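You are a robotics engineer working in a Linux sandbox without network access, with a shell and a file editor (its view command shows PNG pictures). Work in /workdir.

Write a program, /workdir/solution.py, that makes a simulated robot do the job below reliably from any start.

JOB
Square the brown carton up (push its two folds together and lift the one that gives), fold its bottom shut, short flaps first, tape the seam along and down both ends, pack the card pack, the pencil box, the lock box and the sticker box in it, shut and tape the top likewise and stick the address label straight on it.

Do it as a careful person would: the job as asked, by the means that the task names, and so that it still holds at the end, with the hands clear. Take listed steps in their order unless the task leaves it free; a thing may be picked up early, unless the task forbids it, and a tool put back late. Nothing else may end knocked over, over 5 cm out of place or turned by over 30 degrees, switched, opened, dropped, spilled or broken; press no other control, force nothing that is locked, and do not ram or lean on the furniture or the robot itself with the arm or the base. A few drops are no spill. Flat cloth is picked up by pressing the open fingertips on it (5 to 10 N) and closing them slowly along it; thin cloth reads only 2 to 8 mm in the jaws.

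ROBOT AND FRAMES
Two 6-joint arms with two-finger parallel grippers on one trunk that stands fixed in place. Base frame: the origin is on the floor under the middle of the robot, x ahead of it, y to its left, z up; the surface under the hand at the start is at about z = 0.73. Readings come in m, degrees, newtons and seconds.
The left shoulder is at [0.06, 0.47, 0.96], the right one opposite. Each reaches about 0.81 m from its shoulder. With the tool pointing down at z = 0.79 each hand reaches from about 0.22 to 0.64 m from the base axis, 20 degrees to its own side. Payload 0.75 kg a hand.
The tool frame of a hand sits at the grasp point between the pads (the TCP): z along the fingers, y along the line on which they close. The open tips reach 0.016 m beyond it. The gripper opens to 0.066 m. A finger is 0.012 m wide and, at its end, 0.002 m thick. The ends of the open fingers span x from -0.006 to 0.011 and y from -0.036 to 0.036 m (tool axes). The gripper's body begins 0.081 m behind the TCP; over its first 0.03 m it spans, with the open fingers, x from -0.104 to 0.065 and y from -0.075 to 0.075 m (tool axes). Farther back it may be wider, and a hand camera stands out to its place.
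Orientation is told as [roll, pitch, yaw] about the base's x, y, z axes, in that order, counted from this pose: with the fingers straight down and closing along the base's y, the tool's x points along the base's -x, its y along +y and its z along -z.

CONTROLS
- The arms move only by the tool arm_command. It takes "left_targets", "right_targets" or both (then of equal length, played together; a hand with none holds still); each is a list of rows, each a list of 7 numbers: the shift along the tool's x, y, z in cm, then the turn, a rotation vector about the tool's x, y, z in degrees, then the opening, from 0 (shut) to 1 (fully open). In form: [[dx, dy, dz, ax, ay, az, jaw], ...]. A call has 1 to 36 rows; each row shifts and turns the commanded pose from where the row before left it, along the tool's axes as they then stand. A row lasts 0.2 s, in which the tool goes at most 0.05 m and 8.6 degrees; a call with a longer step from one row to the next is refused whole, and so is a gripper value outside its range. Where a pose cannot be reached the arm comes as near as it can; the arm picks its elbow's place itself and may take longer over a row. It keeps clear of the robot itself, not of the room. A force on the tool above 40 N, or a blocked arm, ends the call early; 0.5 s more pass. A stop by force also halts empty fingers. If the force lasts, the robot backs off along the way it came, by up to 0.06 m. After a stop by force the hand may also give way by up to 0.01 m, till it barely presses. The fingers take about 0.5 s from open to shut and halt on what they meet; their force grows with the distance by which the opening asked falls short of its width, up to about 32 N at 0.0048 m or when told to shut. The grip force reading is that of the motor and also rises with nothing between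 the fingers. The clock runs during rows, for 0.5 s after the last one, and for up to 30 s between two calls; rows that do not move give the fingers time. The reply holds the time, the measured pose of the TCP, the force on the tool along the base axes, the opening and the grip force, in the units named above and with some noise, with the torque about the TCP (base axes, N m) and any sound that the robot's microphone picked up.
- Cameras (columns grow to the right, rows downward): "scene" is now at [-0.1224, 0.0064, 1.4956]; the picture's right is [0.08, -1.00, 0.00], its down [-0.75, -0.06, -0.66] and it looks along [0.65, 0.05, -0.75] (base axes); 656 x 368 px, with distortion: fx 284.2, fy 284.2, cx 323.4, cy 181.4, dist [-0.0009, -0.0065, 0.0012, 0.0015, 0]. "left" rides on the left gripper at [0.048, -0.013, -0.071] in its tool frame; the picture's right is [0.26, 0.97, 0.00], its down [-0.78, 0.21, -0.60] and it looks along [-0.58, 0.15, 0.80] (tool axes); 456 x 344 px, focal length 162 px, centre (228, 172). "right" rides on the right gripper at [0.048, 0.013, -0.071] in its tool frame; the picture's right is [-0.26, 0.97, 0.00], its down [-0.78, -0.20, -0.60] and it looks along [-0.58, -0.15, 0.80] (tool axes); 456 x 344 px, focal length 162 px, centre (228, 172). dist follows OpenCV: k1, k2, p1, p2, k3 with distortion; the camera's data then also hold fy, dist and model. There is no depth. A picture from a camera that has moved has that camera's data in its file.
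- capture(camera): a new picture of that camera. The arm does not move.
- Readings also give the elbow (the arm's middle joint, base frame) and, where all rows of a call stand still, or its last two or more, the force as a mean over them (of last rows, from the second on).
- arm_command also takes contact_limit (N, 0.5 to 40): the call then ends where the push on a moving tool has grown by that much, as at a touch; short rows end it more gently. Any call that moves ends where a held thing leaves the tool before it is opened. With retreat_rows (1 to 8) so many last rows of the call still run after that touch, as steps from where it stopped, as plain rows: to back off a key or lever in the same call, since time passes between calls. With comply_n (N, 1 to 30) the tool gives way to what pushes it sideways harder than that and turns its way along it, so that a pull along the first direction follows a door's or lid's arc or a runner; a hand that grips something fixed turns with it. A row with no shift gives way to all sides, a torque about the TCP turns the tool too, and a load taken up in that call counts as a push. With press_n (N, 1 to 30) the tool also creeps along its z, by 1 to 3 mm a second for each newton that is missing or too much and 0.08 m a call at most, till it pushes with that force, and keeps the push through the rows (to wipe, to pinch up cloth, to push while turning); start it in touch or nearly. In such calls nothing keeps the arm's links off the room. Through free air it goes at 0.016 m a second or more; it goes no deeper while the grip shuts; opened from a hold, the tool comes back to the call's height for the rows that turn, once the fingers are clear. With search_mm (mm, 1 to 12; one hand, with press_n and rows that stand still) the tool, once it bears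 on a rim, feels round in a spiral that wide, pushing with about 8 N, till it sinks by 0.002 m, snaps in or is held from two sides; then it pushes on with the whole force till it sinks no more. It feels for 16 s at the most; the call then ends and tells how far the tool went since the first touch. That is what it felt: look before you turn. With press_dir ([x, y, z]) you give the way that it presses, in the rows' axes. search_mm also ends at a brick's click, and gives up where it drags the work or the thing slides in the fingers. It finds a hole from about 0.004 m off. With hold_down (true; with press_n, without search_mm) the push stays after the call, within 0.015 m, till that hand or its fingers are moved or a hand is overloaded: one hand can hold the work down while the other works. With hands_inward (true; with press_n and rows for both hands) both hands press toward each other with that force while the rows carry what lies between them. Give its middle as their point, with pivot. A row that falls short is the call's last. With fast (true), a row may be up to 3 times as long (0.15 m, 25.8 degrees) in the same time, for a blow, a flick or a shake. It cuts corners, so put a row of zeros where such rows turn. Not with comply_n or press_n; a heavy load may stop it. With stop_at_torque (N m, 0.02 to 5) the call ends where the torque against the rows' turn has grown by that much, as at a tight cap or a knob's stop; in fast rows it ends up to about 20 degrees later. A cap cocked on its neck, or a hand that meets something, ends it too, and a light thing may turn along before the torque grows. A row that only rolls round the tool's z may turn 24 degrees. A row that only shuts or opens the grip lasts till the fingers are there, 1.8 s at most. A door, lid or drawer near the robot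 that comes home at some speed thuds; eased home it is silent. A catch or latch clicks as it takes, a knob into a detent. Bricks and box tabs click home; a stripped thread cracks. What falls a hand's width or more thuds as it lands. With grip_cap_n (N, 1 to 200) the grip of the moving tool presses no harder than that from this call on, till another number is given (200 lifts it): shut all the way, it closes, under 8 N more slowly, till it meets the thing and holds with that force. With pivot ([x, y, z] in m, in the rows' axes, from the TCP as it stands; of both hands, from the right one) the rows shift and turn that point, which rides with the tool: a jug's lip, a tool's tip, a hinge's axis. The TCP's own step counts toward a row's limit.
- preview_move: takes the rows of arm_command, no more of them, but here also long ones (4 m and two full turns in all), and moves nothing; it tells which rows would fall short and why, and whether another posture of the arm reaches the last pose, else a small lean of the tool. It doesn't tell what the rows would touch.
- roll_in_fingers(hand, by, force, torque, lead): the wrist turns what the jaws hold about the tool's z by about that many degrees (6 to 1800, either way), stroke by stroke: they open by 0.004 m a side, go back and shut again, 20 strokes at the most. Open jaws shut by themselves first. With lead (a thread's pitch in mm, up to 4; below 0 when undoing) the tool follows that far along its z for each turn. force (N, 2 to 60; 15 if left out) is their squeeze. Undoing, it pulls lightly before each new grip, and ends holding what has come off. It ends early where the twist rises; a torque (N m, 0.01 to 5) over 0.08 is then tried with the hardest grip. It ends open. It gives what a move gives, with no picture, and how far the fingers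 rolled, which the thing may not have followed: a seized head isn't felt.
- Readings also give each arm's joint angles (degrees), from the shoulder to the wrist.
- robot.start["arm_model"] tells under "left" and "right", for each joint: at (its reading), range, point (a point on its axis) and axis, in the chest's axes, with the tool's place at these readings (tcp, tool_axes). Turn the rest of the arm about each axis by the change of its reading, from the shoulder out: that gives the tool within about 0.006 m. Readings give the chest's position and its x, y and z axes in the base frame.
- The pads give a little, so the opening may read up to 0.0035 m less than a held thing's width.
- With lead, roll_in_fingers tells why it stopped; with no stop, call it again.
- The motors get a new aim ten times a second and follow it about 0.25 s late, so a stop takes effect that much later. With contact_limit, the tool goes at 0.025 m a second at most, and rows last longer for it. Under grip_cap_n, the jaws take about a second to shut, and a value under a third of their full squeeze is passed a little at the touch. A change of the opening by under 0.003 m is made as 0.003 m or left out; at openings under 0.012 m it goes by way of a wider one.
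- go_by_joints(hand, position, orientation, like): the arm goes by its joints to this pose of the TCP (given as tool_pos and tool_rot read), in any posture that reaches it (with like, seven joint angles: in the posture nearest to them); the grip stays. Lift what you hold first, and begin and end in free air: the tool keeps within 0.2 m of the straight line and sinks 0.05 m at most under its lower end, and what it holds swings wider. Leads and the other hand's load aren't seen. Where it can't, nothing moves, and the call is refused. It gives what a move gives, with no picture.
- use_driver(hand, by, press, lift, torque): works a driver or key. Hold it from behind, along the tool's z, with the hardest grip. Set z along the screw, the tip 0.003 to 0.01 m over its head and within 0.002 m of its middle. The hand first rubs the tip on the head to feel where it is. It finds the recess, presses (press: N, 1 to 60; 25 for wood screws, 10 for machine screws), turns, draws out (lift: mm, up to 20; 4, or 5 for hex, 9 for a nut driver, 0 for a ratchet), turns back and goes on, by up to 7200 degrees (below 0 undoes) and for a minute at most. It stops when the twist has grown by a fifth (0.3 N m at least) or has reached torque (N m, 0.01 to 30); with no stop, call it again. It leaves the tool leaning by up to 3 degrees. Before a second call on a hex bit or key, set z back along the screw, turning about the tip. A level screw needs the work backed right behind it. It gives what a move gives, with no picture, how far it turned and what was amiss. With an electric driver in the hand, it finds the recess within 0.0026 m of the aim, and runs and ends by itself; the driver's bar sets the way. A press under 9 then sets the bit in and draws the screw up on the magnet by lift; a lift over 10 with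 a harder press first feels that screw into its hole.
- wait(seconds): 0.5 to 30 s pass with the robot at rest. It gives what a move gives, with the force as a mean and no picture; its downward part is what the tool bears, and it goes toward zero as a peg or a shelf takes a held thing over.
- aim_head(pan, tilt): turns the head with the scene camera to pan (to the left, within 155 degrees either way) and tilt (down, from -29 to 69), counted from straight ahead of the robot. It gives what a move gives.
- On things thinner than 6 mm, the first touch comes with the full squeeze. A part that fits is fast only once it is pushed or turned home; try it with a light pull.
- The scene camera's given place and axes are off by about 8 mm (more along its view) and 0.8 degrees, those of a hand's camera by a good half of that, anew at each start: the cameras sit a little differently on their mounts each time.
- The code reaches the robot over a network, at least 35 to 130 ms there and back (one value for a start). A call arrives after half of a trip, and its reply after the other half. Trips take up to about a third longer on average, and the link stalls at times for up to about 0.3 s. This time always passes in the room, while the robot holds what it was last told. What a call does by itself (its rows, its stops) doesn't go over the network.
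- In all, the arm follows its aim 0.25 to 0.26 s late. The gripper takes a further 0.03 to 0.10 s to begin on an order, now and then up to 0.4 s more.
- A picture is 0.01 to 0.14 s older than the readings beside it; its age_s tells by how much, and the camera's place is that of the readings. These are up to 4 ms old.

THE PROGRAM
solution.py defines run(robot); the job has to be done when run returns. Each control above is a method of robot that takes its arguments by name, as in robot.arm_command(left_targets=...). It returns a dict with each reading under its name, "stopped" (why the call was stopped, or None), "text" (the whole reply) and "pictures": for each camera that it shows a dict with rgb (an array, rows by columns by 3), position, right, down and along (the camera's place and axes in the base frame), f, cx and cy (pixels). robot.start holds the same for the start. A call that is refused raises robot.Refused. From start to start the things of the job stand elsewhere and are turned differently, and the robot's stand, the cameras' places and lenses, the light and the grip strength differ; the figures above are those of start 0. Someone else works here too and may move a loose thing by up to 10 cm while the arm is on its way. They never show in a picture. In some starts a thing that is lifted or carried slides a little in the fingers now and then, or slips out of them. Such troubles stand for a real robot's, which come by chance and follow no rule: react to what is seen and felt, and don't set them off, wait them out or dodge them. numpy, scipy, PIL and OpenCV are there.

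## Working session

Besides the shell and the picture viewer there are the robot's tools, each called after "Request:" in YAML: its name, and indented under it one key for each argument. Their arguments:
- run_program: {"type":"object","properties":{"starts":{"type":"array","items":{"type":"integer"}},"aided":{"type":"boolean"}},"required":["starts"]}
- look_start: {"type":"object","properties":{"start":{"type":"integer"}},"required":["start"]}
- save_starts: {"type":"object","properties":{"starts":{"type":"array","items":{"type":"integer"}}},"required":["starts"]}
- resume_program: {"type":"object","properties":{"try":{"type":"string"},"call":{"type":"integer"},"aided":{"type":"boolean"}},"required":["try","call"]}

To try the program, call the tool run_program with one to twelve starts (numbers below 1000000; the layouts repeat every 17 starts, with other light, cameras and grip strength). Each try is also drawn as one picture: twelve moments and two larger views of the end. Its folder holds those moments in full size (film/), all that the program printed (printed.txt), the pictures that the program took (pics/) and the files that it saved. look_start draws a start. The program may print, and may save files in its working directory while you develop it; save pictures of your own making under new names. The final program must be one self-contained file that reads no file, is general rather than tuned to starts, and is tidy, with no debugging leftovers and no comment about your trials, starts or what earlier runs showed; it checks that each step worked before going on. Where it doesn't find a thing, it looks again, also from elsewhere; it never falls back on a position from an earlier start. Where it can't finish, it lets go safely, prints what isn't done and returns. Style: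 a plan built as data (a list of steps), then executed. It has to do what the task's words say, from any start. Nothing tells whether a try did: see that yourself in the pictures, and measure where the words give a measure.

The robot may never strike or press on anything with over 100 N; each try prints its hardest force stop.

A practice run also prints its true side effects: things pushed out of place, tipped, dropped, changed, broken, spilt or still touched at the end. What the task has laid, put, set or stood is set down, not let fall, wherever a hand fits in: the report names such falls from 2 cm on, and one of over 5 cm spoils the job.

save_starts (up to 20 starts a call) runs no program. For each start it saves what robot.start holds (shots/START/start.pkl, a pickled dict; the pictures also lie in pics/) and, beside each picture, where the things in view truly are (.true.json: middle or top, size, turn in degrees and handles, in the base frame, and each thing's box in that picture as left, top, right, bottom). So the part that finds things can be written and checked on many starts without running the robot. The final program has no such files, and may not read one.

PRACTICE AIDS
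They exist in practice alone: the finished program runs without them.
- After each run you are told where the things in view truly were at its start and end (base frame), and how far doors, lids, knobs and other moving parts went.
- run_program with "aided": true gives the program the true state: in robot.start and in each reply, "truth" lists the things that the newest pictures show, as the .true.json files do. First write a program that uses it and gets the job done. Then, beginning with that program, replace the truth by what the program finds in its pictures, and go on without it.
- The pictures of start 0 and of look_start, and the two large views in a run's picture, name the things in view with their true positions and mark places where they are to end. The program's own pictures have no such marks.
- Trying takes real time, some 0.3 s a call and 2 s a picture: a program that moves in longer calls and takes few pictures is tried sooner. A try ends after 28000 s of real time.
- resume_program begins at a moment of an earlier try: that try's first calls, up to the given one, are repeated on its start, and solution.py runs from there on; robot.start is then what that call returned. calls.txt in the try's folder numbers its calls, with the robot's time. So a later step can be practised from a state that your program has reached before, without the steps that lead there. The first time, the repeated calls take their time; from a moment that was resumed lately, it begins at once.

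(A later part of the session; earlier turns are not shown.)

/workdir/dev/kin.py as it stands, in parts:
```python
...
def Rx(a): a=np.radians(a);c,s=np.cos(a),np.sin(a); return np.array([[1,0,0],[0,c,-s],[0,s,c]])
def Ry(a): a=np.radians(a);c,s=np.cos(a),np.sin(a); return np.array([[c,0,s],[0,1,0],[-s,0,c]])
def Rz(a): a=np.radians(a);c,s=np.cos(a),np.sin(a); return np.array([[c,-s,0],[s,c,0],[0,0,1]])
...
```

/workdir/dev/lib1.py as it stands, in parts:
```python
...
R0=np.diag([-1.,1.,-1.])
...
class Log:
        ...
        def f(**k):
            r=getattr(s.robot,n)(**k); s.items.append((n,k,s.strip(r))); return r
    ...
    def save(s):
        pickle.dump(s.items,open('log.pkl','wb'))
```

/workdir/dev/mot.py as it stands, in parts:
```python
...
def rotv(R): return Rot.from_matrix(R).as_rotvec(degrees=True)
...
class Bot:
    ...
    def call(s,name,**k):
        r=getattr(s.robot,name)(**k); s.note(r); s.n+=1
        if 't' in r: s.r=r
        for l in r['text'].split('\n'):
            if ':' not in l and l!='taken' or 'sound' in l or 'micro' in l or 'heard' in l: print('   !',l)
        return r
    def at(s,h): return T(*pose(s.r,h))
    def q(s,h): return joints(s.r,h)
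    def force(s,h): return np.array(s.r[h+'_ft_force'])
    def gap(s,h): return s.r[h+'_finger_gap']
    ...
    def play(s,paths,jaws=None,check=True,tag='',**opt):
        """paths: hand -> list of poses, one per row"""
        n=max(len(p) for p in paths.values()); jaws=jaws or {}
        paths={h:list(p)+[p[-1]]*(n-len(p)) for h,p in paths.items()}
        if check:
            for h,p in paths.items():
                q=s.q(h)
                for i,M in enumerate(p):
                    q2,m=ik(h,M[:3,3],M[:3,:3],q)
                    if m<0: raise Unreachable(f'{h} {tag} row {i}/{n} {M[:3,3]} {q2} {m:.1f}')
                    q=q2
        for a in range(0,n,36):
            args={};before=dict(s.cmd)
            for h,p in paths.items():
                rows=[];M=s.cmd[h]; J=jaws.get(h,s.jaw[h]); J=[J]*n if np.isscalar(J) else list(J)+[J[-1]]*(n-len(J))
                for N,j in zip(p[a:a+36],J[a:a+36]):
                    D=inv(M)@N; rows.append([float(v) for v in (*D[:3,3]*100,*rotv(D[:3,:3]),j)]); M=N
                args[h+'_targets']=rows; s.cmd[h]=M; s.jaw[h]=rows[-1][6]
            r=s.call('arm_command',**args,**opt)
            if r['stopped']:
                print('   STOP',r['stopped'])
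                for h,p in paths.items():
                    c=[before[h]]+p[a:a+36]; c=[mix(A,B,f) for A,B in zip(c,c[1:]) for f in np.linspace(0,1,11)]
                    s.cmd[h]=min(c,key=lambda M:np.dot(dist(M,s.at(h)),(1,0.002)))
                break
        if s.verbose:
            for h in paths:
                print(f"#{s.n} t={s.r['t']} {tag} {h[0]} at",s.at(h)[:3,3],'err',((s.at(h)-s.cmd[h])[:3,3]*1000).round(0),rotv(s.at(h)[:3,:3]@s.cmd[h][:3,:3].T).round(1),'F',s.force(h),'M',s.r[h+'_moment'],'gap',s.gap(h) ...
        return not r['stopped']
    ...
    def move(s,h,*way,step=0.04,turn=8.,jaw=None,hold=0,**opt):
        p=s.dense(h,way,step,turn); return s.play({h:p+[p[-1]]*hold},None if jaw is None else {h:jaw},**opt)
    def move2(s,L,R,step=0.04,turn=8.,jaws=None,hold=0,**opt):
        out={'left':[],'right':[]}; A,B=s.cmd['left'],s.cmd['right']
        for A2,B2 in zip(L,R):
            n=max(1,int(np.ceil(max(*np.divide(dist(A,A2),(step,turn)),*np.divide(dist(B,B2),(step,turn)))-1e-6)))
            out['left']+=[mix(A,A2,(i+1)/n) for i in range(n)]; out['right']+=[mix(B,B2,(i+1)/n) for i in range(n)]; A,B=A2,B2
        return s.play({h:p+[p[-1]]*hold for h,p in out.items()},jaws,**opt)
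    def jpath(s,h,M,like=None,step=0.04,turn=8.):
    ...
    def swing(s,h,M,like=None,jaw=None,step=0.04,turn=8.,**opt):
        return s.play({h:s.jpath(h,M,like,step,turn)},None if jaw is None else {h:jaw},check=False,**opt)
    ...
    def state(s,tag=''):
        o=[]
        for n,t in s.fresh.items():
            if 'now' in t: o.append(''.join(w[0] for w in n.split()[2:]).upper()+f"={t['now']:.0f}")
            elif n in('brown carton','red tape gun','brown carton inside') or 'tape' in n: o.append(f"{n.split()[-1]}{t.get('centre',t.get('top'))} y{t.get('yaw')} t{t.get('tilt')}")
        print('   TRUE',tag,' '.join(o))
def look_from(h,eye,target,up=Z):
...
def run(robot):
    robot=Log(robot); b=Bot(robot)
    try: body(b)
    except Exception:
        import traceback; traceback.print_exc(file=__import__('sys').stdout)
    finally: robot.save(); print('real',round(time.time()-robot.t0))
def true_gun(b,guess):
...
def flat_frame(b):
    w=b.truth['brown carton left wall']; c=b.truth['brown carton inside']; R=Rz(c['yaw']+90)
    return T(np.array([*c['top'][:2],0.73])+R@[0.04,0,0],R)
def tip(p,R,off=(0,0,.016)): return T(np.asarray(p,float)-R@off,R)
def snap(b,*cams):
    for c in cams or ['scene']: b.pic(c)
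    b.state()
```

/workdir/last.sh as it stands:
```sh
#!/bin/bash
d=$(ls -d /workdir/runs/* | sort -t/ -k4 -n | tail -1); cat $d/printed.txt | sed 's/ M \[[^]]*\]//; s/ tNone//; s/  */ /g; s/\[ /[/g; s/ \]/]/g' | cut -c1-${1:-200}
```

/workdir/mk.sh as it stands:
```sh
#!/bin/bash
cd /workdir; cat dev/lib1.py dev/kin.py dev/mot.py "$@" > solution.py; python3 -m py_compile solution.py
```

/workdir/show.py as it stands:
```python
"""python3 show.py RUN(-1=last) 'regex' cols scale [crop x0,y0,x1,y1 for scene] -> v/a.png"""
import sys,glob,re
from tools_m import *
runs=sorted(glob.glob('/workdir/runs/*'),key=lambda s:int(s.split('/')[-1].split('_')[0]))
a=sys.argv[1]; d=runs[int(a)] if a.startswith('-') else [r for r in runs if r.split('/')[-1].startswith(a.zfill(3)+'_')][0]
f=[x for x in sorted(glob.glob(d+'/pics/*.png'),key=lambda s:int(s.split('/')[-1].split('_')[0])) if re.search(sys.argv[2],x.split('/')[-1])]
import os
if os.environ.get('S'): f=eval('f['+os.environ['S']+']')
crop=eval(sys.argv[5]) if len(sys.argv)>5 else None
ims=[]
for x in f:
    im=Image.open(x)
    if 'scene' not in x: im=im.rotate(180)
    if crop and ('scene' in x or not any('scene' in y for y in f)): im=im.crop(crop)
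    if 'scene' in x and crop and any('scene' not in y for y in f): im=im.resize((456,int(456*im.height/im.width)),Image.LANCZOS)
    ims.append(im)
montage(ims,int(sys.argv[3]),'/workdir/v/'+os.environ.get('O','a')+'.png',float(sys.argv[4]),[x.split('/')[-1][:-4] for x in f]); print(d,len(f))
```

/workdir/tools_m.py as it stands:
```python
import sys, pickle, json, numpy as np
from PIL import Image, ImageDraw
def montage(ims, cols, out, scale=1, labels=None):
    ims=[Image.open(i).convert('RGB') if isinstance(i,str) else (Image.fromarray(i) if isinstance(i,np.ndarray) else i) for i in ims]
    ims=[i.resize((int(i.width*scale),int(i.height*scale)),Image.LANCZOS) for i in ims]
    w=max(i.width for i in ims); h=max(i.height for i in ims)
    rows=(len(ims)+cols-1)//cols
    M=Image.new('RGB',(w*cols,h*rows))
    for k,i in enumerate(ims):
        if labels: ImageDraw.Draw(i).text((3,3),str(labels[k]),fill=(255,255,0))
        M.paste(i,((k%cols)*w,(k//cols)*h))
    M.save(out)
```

Request:
run_program:
  starts: [12]
  aided: true

```text
start 12: the program ran to its end; ended at 32 s after 29 calls; force stops 0; side effects: parcel left is still touched; picture: runs/006_start12/film.png
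truly, at the start (base frame, m): card pack middle [0.282, 0.125, 0.742], turned -87.0 degrees; brown carton inside top [0.347, -0.075, 0.808], turned -90.0 degrees; pencil box middle [0.469, 0.301, 0.739], turned 163.0 degrees; lock box middle [0.365, 0.3, 0.746], turned 152.0 degrees; sticker box middle [0.468, 0.176, 0.744], turned 128.0 degrees; address label middle [0.53, 0.16, 0.806], turned -90.0 degrees; brown carton left bottom flap middle [0.307, -0.045, 0.738], turned to 0.0 degrees (shut 90.0, open 0.0); brown carton front bottom flap middle [0.303, -0.075, 0.732], turned to 0.0 degrees (shut 90.0, open 0.0); brown carton left wall middle [0.387, -0.045, 0.738], turned to 2.0 degrees (shut 90.0, open 0.0); brown carton back bottom flap middle [0.303, -0.225, 0.741], turned to 0.0 degrees (shut 90.0, open 0.0); brown carton back wall middle [0.387, -0.225, 0.741], turned to 178.0 degrees (shut 90.0, open 0.0); brown carton left top flap middle [0.467, -0.045, 0.738], turned to 0.0 degrees (shut 90.0, open 0.0); brown carton front top flap middle [0.471, -0.075, 0.732], turned to 0.0 degrees (shut 90.0, open 0.0); label feeder middle [0.583, 0.16, 0.767], turned -90.0 degrees; brown carton back top flap middle [0.471, -0.225, 0.741], turned to 0.0 degrees (shut 90.0, open 0.0)
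truly, at the end (base frame, m): brown carton middle [0.387, -0.068, 0.732], turned -87.0 degrees; card pack middle [0.282, 0.125, 0.742], turned -87.0 degrees; brown carton inside top [0.347, -0.069, 0.808], turned -87.0 degrees; pencil box middle [0.469, 0.301, 0.739], turned 163.0 degrees; lock box middle [0.365, 0.3, 0.746], turned 152.0 degrees; sticker box middle [0.468, 0.176, 0.744], turned 128.0 degrees; address label middle [0.53, 0.16, 0.806], turned -90.0 degrees; brown carton left wall middle [0.386, -0.037, 0.738], turned to 2.0 degrees (shut 90.0, open 0.0); brown carton left top flap middle [0.466, -0.034, 0.738], turned to 0.0 degrees (shut 90.0, open 0.0); brown carton left bottom flap middle [0.306, -0.041, 0.738], turned to 0.0 degrees (shut 90.0, open 0.0); brown carton front top flap middle [0.471, -0.064, 0.732], turned to 0.0 degrees (shut 90.0, open 0.0); brown carton front bottom flap middle [0.303, -0.071, 0.732], turned to 0.0 degrees (shut 90.0, open 0.0); brown carton back wall middle [0.394, -0.217, 0.741], turned to 178.0 degrees (shut 90.0, open 0.0); brown carton back bottom flap middle [0.31, -0.221, 0.741], turned to 0.0 degrees (shut 90.0, open 0.0); brown carton back top flap middle [0.477, -0.214, 0.741], turned to 0.0 degrees (shut 90.0, open 0.0); red tape gun middle [0.406, -0.477, 0.759], turned 10.0 degrees
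truly, parts that move: brown carton left bottom flap turns from 90 (shut) to 0 (open) degrees: 0 at the start, 0 to 0 on the way, 0 at the end; brown carton front bottom flap turns from 90 (shut) to 0 (open) degrees: 0 at the start, 0 to 0 on the way, 0 at the end; brown carton left wall turns from 90 (shut) to 0 (open) degrees: 2 at the start, 2 to 2 on the way, 2 at the end; brown carton back bottom flap turns from 90 (shut) to 0 (open) degrees: 0 at the start, 0 to 0 on the way, 0 at the end; brown carton back wall turns from 90 (shut) to 0 (open) degrees: 178 at the start, 178 to 178 on the way, 178 at the end; brown carton left top flap turns from 90 (shut) to 0 (open) degrees: 0 at the start, 0 to 0 on the way, 0 at the end; brown carton front top flap turns from 90 (shut) to 0 (open) degrees: 0 at the start, 0 to 0 on the way, 0 at the end; brown carton back top flap turns from 90 (shut) to 0 (open) degrees: 0 at the start, 0 to 0 on the way, 0 at the end
7 -0.2 -0.9] F [ -2.6 -12.7   7.5] M [0.09, 0.28, 0.62] gap 0.054 q [  -2.   36.  124.   71.   49. -153.]
   TRUE  carton[0.385, -0.063, 0.732] y-88.0 t0 inside[0.345, -0.064, 0.808] y-88.0 tNone LW=2 RW=2 LTF=0 RBF=-0 BW=178 RTF=-0 LBF=0 FTF=0 BBF=0
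#14 t=13.9 arc15 r at [ 0.388 -0.324  0.776] err [ 1.  3. -4.] [ 0.8  0.4 -0.4] F [ 4.1  0.  -5. ] M [-0.06, -0.09, -0.05] gap 0.0529 q [   1.   30.  125.   68.   50. -147.]
   TRUE  carton[0.387, -0.066, 0.732] y-87.0 t0 inside[0.347, -0.067, 0.808] y-87.0 tNone RW=2 LW=2 LTF=0 RBF=-0 BW=178 RTF=-0 BBF=0 LBF=0 FTF=0
#16 t=15.7 arc30 r at [ 0.388 -0.31   0.808] err [ 1.  3. -4.] [ 0.7  0.4 -0.5] F [ 4.1 -0.5 -5. ] M [-0.07, -0.08, -0.05] gap 0.0529 q [   3.   25.  126.   66.   51. -140.]
   TRUE  carton[0.387, -0.066, 0.732] y-87.0 t0 inside[0.347, -0.068, 0.808] y-87.0 tNone LW=2 RW=2 LTF=0 BW=178 RBF=-0 LBF=0 BBF=0 FTF=0 RTF=-0
#18 t=17.6 arc50 r at [ 0.382 -0.28   0.842] err [-5.  2. -7.] [ 0.6  1.3 -0.3] F [-1.7 -0.3 -4. ] M [-0.01, -0.07, 0.0] gap 0.0529 q [   8.   19.  126.   65.   52. -130.]
   TRUE  carton[0.387, -0.066, 0.732] y-87.0 t0 inside[0.347, -0.068, 0.808] y-87.0 tNone LW=2 LTF=0 RW=2 BW=178 RBF=-0 LBF=0 BBF=0 FTF=0 RTF=-0
#20 t=19.8 arc70 r at [ 0.382 -0.24   0.866] err [-5. -1. -6.] [ 0.4  1.3 -0.3] F [-0.7 -0.9 -4.1] M [0.02, -0.04, 0.03] gap 0.0529 q [  15.   16.  123.   64.   50. -122.]
   TRUE  carton[0.387, -0.067, 0.732] y-87.0 t0 inside[0.347, -0.068, 0.808] y-87.0 tNone LW=2 LTF=0 BW=178 LBF=0 RW=2 FTF=0 BBF=0 RBF=-0 FBF=0
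#22 t=21.9 arc90 r at [ 0.384 -0.192  0.881] err [-3. -1.  0.] [ 0.4  0.3 -0. ] F [-5.  -2.5  1.3] M [-0.03, -0.06, 0.1] gap 0.0529 q [  23.   16.  119.   65.   47. -115.]
   TRUE  carton[0.387, -0.067, 0.732] y-87.0 t0 inside[0.347, -0.069, 0.808] y-87.0 tNone LW=2 LTF=0 LBF=0 FTF=0 BW=178 FBF=0 RW=2 BBF=0 RBF=-0
   TRUE  carton[0.387, -0.067, 0.732] y-87.0 t0 inside[0.347, -0.069, 0.808] y-87.0 tNone LW=2 LTF=0 LBF=0 FTF=0 BW=178 FBF=0 BBF=0 BTF=0
#26 t=25.9 off r at [ 0.387 -0.302  0.879] err [-0.  4. -2.] [ 0.7  0.8 -0.2] F [ 4.2  0.9 -2.5] M [0.0, -0.01, -0.16] gap 0.0529 q [   4.   13.  124.   58.   57. -125.]
   TRUE  carton[0.387, -0.067, 0.732] y-87.0 t0 inside[0.347, -0.069, 0.808] y-87.0 tNone LW=2 LTF=0 LBF=0 FTF=0 FBF=0 BW=178 BBF=0 BTF=0 gun[0.406, -0.477, 0.759] y10.0 t0
   TRUE  carton[0.387, -0.068, 0.732] y-87.0 t0 inside[0.347, -0.069, 0.808] y-87.0 tNone LW=2 LTF=0 LBF=0 FTF=0 FBF=0 BW=178 BBF=0 BTF=0 gun[0.406, -0.477, 0.759] y10.0 t0
real 40
```

```bash
cd /workdir && ./last.sh | head -20; S=3: python3 show.py -1 . 5 0.85 200,80,460,276
```

```text
[0.387 -0.075 0.73]
#2 t=6.2 over l at [0.387 0.056 0.808] err [-0. -5. 7.] [-0.2 -0.1 -0.4] F [0.3 -1.3 1.] gap 0.0529 q [40. 36. 102. 75. 34. -113.]
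#2 t=6.2 over r at [0.388 -0.36 0.802] err [1. 7. 1.] [1. 0. 0.3] F [1.9 0.2 2.2] gap 0.0529 q [-6. 26. 125. 60. 55. -144.]
 TRUE carton[0.387, -0.075, 0.732] y-90.0 t0 inside[0.347, -0.075, 0.808] y-90.0 RW=2 LW=2 gun[0.406, -0.476, 0.759] y10.0 t0 BW=178 RBF=-0 RTF=-0 LTF=0 LBF=0 BBF=0
#6 t=8.7 down l at [0.387 0.057 0.748] err [0. 0. 2.] [0.3 0.4 0.] F [-3.8 2.6 3.5] gap 0.0529 q [40. 44. 100. 84. 33. -124.]
#6 t=8.7 down r at [0.385 -0.354 0.749] err [-2. 8. 3.] [1.2 0.1 0.5] F [-3.7 1.3 6.6] gap 0.0525 q [-5. 36. 124. 67. 51. -154.]
 TRUE carton[0.387, -0.075, 0.732] y-90.0 t0 inside[0.347, -0.075, 0.808] y-90.0 RW=2 LW=2 RBF=-0 BW=178 RTF=-0 LTF=0 gun[0.406, -0.474, 0.76] y10.0 t3 LBF=0 BBF=0
#9 t=10.6 in l at [0.389 0.047 0.748] err [2. 3. 2.] [0.2 -0.1 -0.] F [-5. 5.1 3.9] gap 0.0533 q [41. 45. 98. 84. 32. -122.]
#9 t=10.6 in r at [0.389 -0.34 0.748] err [2. 2. 1.] [0.9 -0.4 -0.4] F [-0.4 -1.9 1.3] gap 0.0529 q [-2. 36. 124. 70. 50. -154.]
 TRUE carton[0.384, -0.062, 0.732] y-88.0 t0 inside[0.344, -0.064, 0.808] y-88.0 LW=2 RW=2 LTF=0 RBF=-0 BW=178 RTF=-0 LBF=0 FTF=0 BBF=0
#11 t=12.0 in l at [0.391 0.047 0.748] err [4. 6. 2.] [0.2 -0.2 0.1] F [-8. 13.4 10.1] gap 0.0533 q [40. 45. 98. 84. 32. -122.]
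#11 t=12.0 in r at [0.39 -0.339 0.747] err [3. -8. 1.] [0.7 -0.2 -0.9] F [-2.6 -12.7 7.5] gap 0.054 q [-2. 36. 124. 71. 49. -153.]
 TRUE carton[0.385, -0.063, 0.732] y-88.0 t0 inside[0.345, -0.064, 0.808] y-88.0 LW=2 RW=2 LTF=0 RBF=-0 BW=178 RTF=-0 LBF=0 FTF=0 BBF=0
#14 t=13.9 arc15 r at [0.388 -0.324 0.776] err [1. 3. -4.] [0.8 0.4 -0.4] F [4.1 0. -5.] gap 0.0529 q [1. 30. 125. 68. 50. -147.]
 TRUE carton[0.387, -0.066, 0.732] y-87.0 t0 inside[0.347, -0.067, 0.808] y-87.0 RW=2 LW=2 LTF=0 RBF=-0 BW=178 RTF=-0 BBF=0 LBF=0 FTF=0
#16 t=15.7 arc30 r at [0.388 -0.31 0.808] err [1. 3. -4.] [0.7 0.4 -0.5] F [4.1 -0.5 -5.] gap 0.0529 q [3. 25. 126. 66. 51. -140.]
 TRUE carton[0.387, -0.066, 0.732] y-87.0 t0 inside[0.347, -0.068, 0.808] y-87.0 LW=2 RW=2 LTF=0 BW=178 RBF=-0 LBF=0 BBF=0 FTF=0 RTF=-0
#18 t=17.6 arc50 r at [0.382 -0.28 0.842] err [-5. 2. -7.] [0.6 1.3 -0.3] F [-1.7 -0.3 -4.] gap 0.0529 q [8. 19. 126. 65. 52. -130.]
 TRUE carton[0.387, -0.066, 0.732] y-87.0 t0 inside[0.347, -0.068, 0.808] y-87.0 LW=2 LTF=0 RW=2 BW=178 RBF=-0 LBF=0 BBF=0 FTF=0 RTF=-0
#20 t=19.8 arc70 r at [0.382 -0.24 0.866] err [-5. -1. -6.] [0.4 1.3 -0.3] F [-0.7 -0.9 -4.1] gap 0.0529 q [15. 16. 123. 64. 50. -122.]
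/workdir/runs/006_start12 17
```

View /workdir/v/a.png

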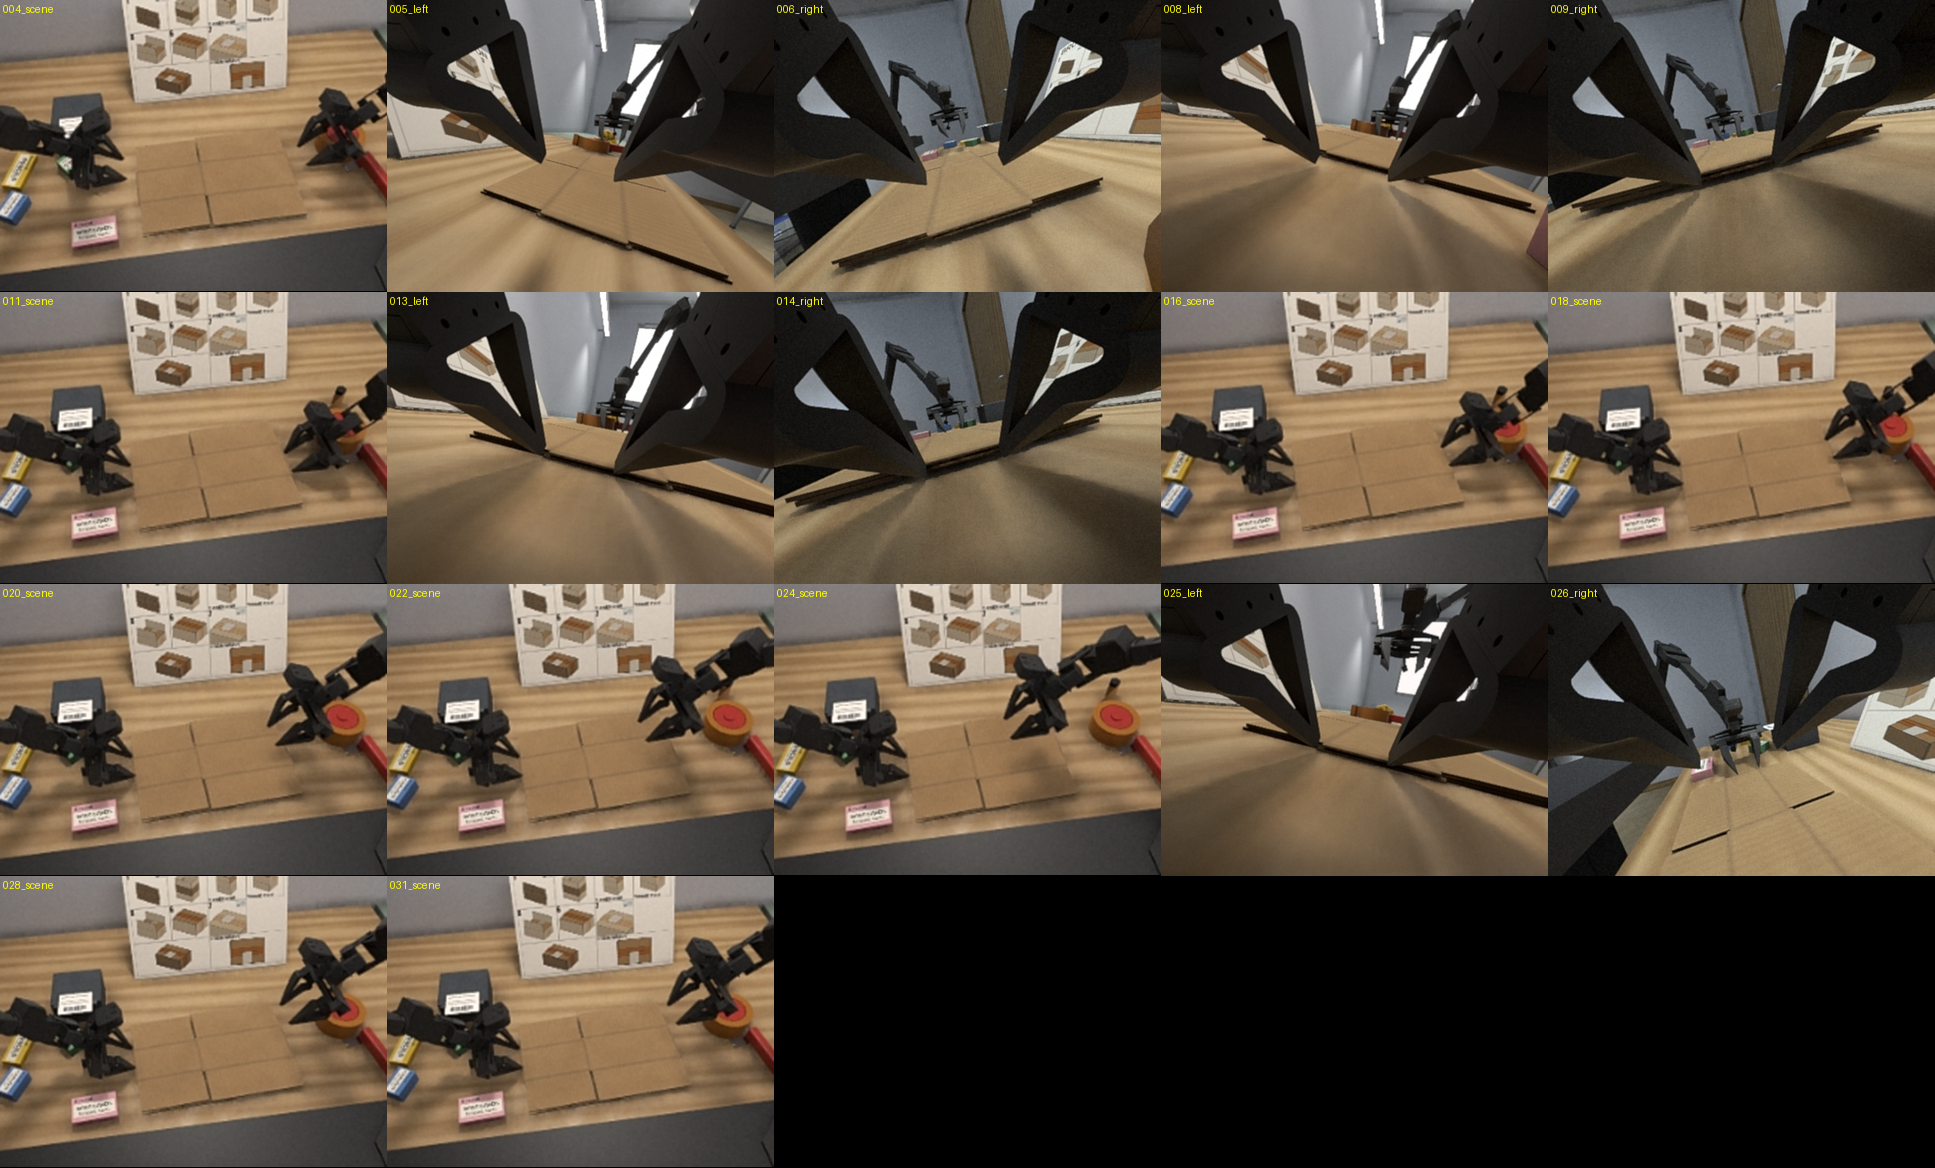

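```bash
cd /workdir && cat > dev/e3.py <<'EOF'
def body(b):
    C=flat_frame(b); print(C[:3,3])
    b.call('aim_head',pan=-8,tilt=52)
    D=lambda y,z: C@tip([0,y,z],Rz(45)@R0)
    b.swing('right',D(-.09,.05),tag='over'); b.move('right',D(-.09,.003),step=.008,tag='press'); b.move('right',D(-.045,.003),step=.008,tag='drag')
    b.move('right',D(-.045,.06),tag='up'); snap(b); C=flat_frame(b)
    RL=Rz(-90)@Ry(-45)@R0; RR=Rx(35)@R0
    L=lambda y,z: C@tip([0,y,z],RL); R=lambda y,z: C@tip([0,y,z],RR)
    b.play({'left':b.jpath('left',L(.125,.06)),'right':b.jpath('right',R(-.27,.06))},{'left':.8,'right':0},tag='over')
    b.move2([L(.12,.005)],[R(-.272,-.002)],step=.008,tag='down'); snap(b,'right')
    b.move2([L(.106,.005)],[R(-.255,-.002)],step=.004,tag='in'); snap(b)
    b.move2([L(.102,.005)],[R(-.245,-.002)],step=.004,tag='in'); snap(b,'right')
    for th in(6,15,30,50,70,90):
        a=np.radians(th); b.move('right',R(-.105-.135*np.cos(a),.135*np.sin(a)),step=.008,tag=f'arc{th}'); snap(b)
    snap(b,'left','right')
    b.move('right',R(-.22,.14),step=.008,tag='off'); snap(b)
    b.call('wait',seconds=5); snap(b)
EOF
python3 - <<'EOF'
s=open('/workdir/dev/mot.py').read()
s=s.replace("""elif n in('brown carton','red tape gun','brown carton inside') or 'tape' in n: o.append(f"{n.split()[-1]}{t.get('centre',t.get('top'))} y{t.get('yaw')} t{t.get('tilt')}")""","""elif n in('brown carton','brown carton inside') or ('tape' in n and (n!='red tape gun' or t.get('tilt'))): o.append(f"{n.split()[-1]}{t.get('centre',t.get('top'))} y{t.get('yaw')} t{t.get('tilt','')}")""")
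s=s.replace("print('   TRUE',tag,' '.join(o))","print('   TRUE',tag,' '.join(sorted(o)))")
s=s.replace("""print(f"#{s.n} t={s.r['t']} {tag} {h[0]} at",s.at(h)[:3,3],'err',((s.at(h)-s.cmd[h])[:3,3]*1000).round(0),rotv(s.at(h)[:3,:3]@s.cmd[h][:3,:3].T).round(1),'F',s.force(h),'M',s.r[h+'_moment'],'gap',s.gap(h),'q',s.q(h).round(0))""",
"""f=lambda v:','.join(f'{x:.0f}' for x in v)
                print(f"#{s.n} {s.r['t']:.0f}s {tag} {h[0]} at {f(s.at(h)[:3,3]*1000)} err {f((s.at(h)-s.cmd[h])[:3,3]*1000)} F {f(s.force(h))} gap {s.gap(h)*1000:.1f} q {f(s.q(h))}")""")
s=s.replace("finally: robot.save(); print('real',round(time.time()-robot.t0))","finally: robot.save(); print('real',round(time.time()-robot.t0),' '*1800)")
open('/workdir/dev/mot.py','w').write(s)
EOF
./mk.sh dev/e3.py && python3 dev/fake.py 12 | grep -v TRUE | sed 's/err.*gap//' | tail -22 | cut -c1-120
```

```text
[ 0.387 -0.075  0.73 ]
#2 2s over r at 387,-165,796  65.9 q 43,32,96,0,52,-2
#3 4s press r at 387,-165,749  65.9 q 43,38,96,0,46,-2
#4 6s drag r at 387,-120,749  65.9 q 47,43,87,0,50,2
#5 6s up r at 387,-120,806  65.9 q 47,36,86,0,58,2
#7 11s over l at 387,61,801  52.7 q 39,36,103,77,34,-115
#7 11s over r at 387,-354,803  0.0 q 0,21,126,52,46,-41
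#8 13s down l at 387,56,746  52.7 q 40,44,100,86,33,-126
#8 13s down r at 387,-356,741  0.0 q -0,32,125,61,41,-54
#10 15s in l at 387,42,746  52.7 q 41,45,98,85,32,-123
#10 15s in r at 387,-339,741  0.0 q 3,32,125,63,40,-53
#12 16s in l at 387,38,746  52.7 q 42,46,97,84,32,-122
#12 16s in r at 387,-329,741  0.0 q 5,32,125,64,39,-52
#14 17s arc6 r at 387,-323,757  0.0 q 6,29,125,62,40,-49
#16 18s arc15 r at 387,-320,778  0.0 q 6,26,125,59,42,-44
#18 20s arc30 r at 387,-306,811  0.0 q 9,20,125,55,44,-36
#20 21s arc50 r at 387,-276,847  0.0 q 14,15,123,51,45,-25
#22 23s arc70 r at 387,-235,870  0.0 q 20,14,119,49,45,-15
#24 25s arc90 r at 387,-189,878  0.0 q 27,15,115,48,44,-7
#28 28s off r at 387,-304,883  0.0 q 9,9,123,46,52,-21
real 0                                                                                                                  
```

Request:
run_program:
  starts: [12]
  aided: true

```text
start 12: the program ran to its end; ended at 39 s after 31 calls; force stops 0; side effects: parcel is still touched; parcel left is still touched; picture: runs/007_start12/film.png
truly, at the start (base frame, m): card pack middle [0.282, 0.125, 0.742], turned -87.0 degrees; brown carton inside top [0.347, -0.075, 0.808], turned -90.0 degrees; pencil box middle [0.469, 0.301, 0.739], turned 163.0 degrees; lock box middle [0.365, 0.3, 0.746], turned 152.0 degrees; sticker box middle [0.468, 0.176, 0.744], turned 128.0 degrees; address label middle [0.53, 0.16, 0.806], turned -90.0 degrees; brown carton left bottom flap middle [0.307, -0.045, 0.738], turned to 0.0 degrees (shut 90.0, open 0.0); brown carton front bottom flap middle [0.303, -0.075, 0.732], turned to 0.0 degrees (shut 90.0, open 0.0); brown carton left wall middle [0.387, -0.045, 0.738], turned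 to 2.0 degrees (shut 90.0, open 0.0); brown carton back bottom flap middle [0.303, -0.225, 0.741], turned to 0.0 degrees (shut 90.0, open 0.0); brown carton back wall middle [0.387, -0.225, 0.741], turned to 178.0 degrees (shut 90.0, open 0.0); brown carton left top flap middle [0.467, -0.045, 0.738], turned to 0.0 degrees (shut 90.0, open 0.0); brown carton front top flap middle [0.471, -0.075, 0.732], turned to 0.0 degrees (shut 90.0, open 0.0); label feeder middle [0.583, 0.16, 0.767], turned -90.0 degrees; brown carton back top flap middle [0.471, -0.225, 0.741], turned to 0.0 degrees (shut 90.0, open 0.0)
truly, at the end (base frame, m): brown carton middle [0.39, -0.04, 0.735], turned -86.0 degrees; card pack middle [0.282, 0.125, 0.742], turned -87.0 degrees; brown carton inside top [0.351, -0.045, 0.812], turned -86.0 degrees; pencil box middle [0.469, 0.301, 0.739], turned 163.0 degrees; lock box middle [0.365, 0.3, 0.746], turned 152.0 degrees; sticker box middle [0.468, 0.176, 0.744], turned 128.0 degrees; address label middle [0.53, 0.16, 0.806], turned -90.0 degrees; brown carton left wall middle [0.388, -0.01, 0.743], turned to 2.0 degrees (shut 90.0, open 0.0); brown carton left top flap middle [0.468, -0.005, 0.743], turned to 0.0 degrees (shut 90.0, open 0.0); brown carton front top flap middle [0.474, -0.034, 0.735], turned to 0.0 degrees (shut 90.0, open 0.0); brown carton left bottom flap middle [0.308, -0.015, 0.743], turned to 0.0 degrees (shut 90.0, open 0.0); brown carton back wall middle [0.4, -0.189, 0.739], turned to 178.0 degrees (shut 90.0, open 0.0); brown carton front bottom flap middle [0.306, -0.045, 0.735], turned to 0.0 degrees (shut 90.0, open 0.0); brown carton back bottom flap middle [0.316, -0.195, 0.739], turned to 0.0 degrees (shut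 90.0, open 0.0); brown carton back top flap middle [0.483, -0.184, 0.739], turned to 0.0 degrees (shut 90.0, open 0.0); label feeder middle [0.583, 0.16, 0.767], turned -90.0 degrees
truly, parts that move: brown carton left bottom flap turns from 90 (shut) to 0 (open) degrees: 0 at the start, 0 to 0 on the way, 0 at the end; brown carton front bottom flap turns from 90 (shut) to 0 (open) degrees: 0 at the start, 0 to 0 on the way, 0 at the end; brown carton left wall turns from 90 (shut) to 0 (open) degrees: 2 at the start, 2 to 2 on the way, 2 at the end; brown carton back bottom flap turns from 90 (shut) to 0 (open) degrees: 0 at the start, 0 to 0 on the way, 0 at the end; brown carton back wall turns from 90 (shut) to 0 (open) degrees: 178 at the start, 178 to 178 on the way, 178 at the end; brown carton left top flap turns from 90 (shut) to 0 (open) degrees: 0 at the start, 0 to 0 on the way, 0 at the end; brown carton front top flap turns from 90 (shut) to 0 (open) degrees: 0 at the start, 0 to 0 on the way, 0 at the end; brown carton back top flap turns from 90 (shut) to 0 (open) degrees: 0 at the start, 0 to 0 on the way, 0 at the end
0.044, 0.812] y-87.0 t
#24 29s arc90 r at 392,-158,879 err -2,-3,1 F -5,-3,1 gap 0.0 q 31,18,110,48,42,-2
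   TRUE  BBF=0 BTF=0 BW=178 FBF=0 FTF=0 LBF=0 LTF=0 LW=2 RBF=0 RW=2 inside[0.351, -0.044, 0.812] y-87.0 t
   TRUE  BBF=0 BTF=0 BW=178 FBF=0 FTF=0 LBF=0 LTF=0 LW=2 carton[0.39, -0.039, 0.735] y-87.0 t2 inside[0.351, -0.044, 0.812] y-87.0 t
#28 33s off r at 392,-267,880 err -0,3,-3 F 4,2,-3 gap 0.0 q 15,12,120,48,50,-17
   TRUE  BBF=0 BTF=0 BW=178 FBF=0 FTF=0 LBF=0 LTF=0 LW=2 carton[0.39, -0.039, 0.735] y-86.0 t2 inside[0.351, -0.044, 0.812] y-86.0 t
   TRUE  BBF=0 BTF=0 BW=178 FBF=0 FTF=0 LBF=0 LTF=0 LW=2 carton[0.39, -0.04, 0.735] y-86.0 t2 inside[0.351, -0.045, 0.812] y-86.0 t
real 40
```

```bash
cd /workdir && ./last.sh; S=3: python3 show.py -1 . 5 0.75 200,80,460,276
```

```text
[0.387 -0.075 0.73]
#2 3s over r at 387,-162,802 err 0,3,6 F 1,1,2 gap 65.9 q 43,32,95,0,52,-2
#3 5s press r at 388,-161,760 err 1,4,11 F -5,-6,15 gap 65.9 q 43,37,96,0,46,-2
#4 7s drag r at 397,-126,761 err 10,-6,12 F -3,-9,13 gap 65.1 q 46,41,87,0,51,1
#5 8s up r at 384,-124,796 err -3,-4,-10 F 0,-1,-3 gap 65.9 q 47,37,86,0,58,1
 TRUE BBF=0 BTF=0 BW=178 FBF=0 FTF=0 LBF=0 LTF=0 LW=2 inside[0.356, -0.04, 0.808] y-91.0 t
#7 13s over l at 401,92,807 err 2,-4,6 F 2,-1,2 gap 52.9 q 34,35,104,74,38,-118
#7 13s over r at 391,-315,801 err -1,5,-2 F 4,0,-2 gap 0.0 q 6,22,125,57,44,-38
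#8 15s down l at 400,93,749 err 1,2,2 F -4,3,3 gap 52.9 q 35,43,103,83,36,-128
#8 15s down r at 391,-313,750 err -0,8,9 F -10,0,20 gap 0.0 q 7,32,124,66,40,-51
 TRUE BBF=0 BTF=0 BW=178 FBF=0 FTF=0 LBF=0 LTF=0 LW=2 RBF=-0 RW=2 inside[0.355, -0.042, 0.811] y-90.0 t
#10 17s in l at 400,78,748 err 2,2,2 F -4,3,2 gap 52.9 q 36,44,101,83,36,-126
#10 17s in r at 394,-307,749 err 2,-2,8 F -7,-9,17 gap 0.0 q 8,32,124,68,39,-51
 TRUE BBF=0 BTF=0 BW=178 FBF=0 FTF=0 LBF=0 LTF=0 LW=2 RBF=0 RW=2 inside[0.356, -0.038, 0.812] y-90.0 t
#12 18s in l at 401,78,748 err 3,6,1 F -7,9,5 gap 53.3 q 36,44,101,82,35,-126
#12 18s in r at 395,-306,749 err 3,-12,8 F -10,-16,22 gap 0.0 q 8,32,124,68,39,-50
 TRUE BBF=0 BTF=0 BW=178 FBF=0 FTF=0 LBF=0 LTF=0 LW=2 RBF=0 RW=2 inside[0.357, -0.037, 0.812] y-90.0 t
#14 20s arc6 r at 385,-287,752 err -6,2,-5 F -1,0,-2 gap 0.0 q 12,31,124,66,39,-46
 TRUE BBF=0 BTF=0 BW=178 FBF=0 FTF=0 LBF=0 LTF=0 LW=2 RBF=0 RW=2 inside[0.353, -0.042, 0.812] y-87.0 t
#16 21s arc15 r at 388,-284,773 err -3,1,-5 F -0,-1,-5 gap 0.0 q 12,28,124,63,40,-41
 TRUE BBF=0 BTF=0 BW=178 FBF=0 FTF=0 LBF=0 LTF=0 LW=2 RBF=0 RW=2 inside[0.352, -0.042, 0.812] y-87.0 t
#18 23s arc30 r at 387,-273,804 err -5,-1,-7 F -2,0,-4 gap 0.0 q 14,22,123,58,42,-32
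 TRUE BBF=0 BTF=0 BW=178 FBF=0 FTF=0 LBF=0 LTF=0 LW=2 RBF=0 RW=2 inside[0.352, -0.043, 0.812] y-87.0 t
#20 25s arc50 r at 389,-244,839 err -3,-2,-8 F -1,-1,-5 gap 0.0 q 18,18,120,54,43,-21
 TRUE BBF=0 BTF=0 BW=178 FBF=0 FTF=0 LBF=0 LTF=0 LW=2 RBF=0 RW=2 inside[0.351, -0.043, 0.812] y-87.0 t
#22 27s arc70 r at 390,-204,862 err -3,-3,-8 F -0,-1,-5 gap 0.0 q 24,17,116,50,43,-11
 TRUE BBF=0 BTF=0 BW=178 FBF=0 FTF=0 LBF=0 LTF=0 LW=2 RBF=0 RW=2 inside[0.351, -0.044, 0.812] y-87.0 t
#24 29s arc90 r at 392,-158,879 err -2,-3,1 F -5,-3,1 gap 0.0 q 31,18,110,48,42,-2
 TRUE BBF=0 BTF=0 BW=178 FBF=0 FTF=0 LBF=0 LTF=0 LW=2 RBF=0 RW=2 inside[0.351, -0.044, 0.812] y-87.0 t
 TRUE BBF=0 BTF=0 BW=178 FBF=0 FTF=0 LBF=0 LTF=0 LW=2 carton[0.39, -0.039, 0.735] y-87.0 t2 inside[0.351, -0.044, 0.812] y-87.0 t
#28 33s off r at 392,-267,880 err -0,3,-3 F 4,2,-3 gap 0.0 q 15,12,120,48,50,-17
 TRUE BBF=0 BTF=0 BW=178 FBF=0 FTF=0 LBF=0 LTF=0 LW=2 carton[0.39, -0.039, 0.735] y-86.0 t2 inside[0.351, -0.044, 0.812] y-86.0 t
 TRUE BBF=0 BTF=0 BW=178 FBF=0 FTF=0 LBF=0 LTF=0 LW=2 carton[0.39, -0.04, 0.735] y-86.0 t2 inside[0.351, -0.045, 0.812] y-86.0 t
real 40 
/workdir/runs/007_start12 14
```

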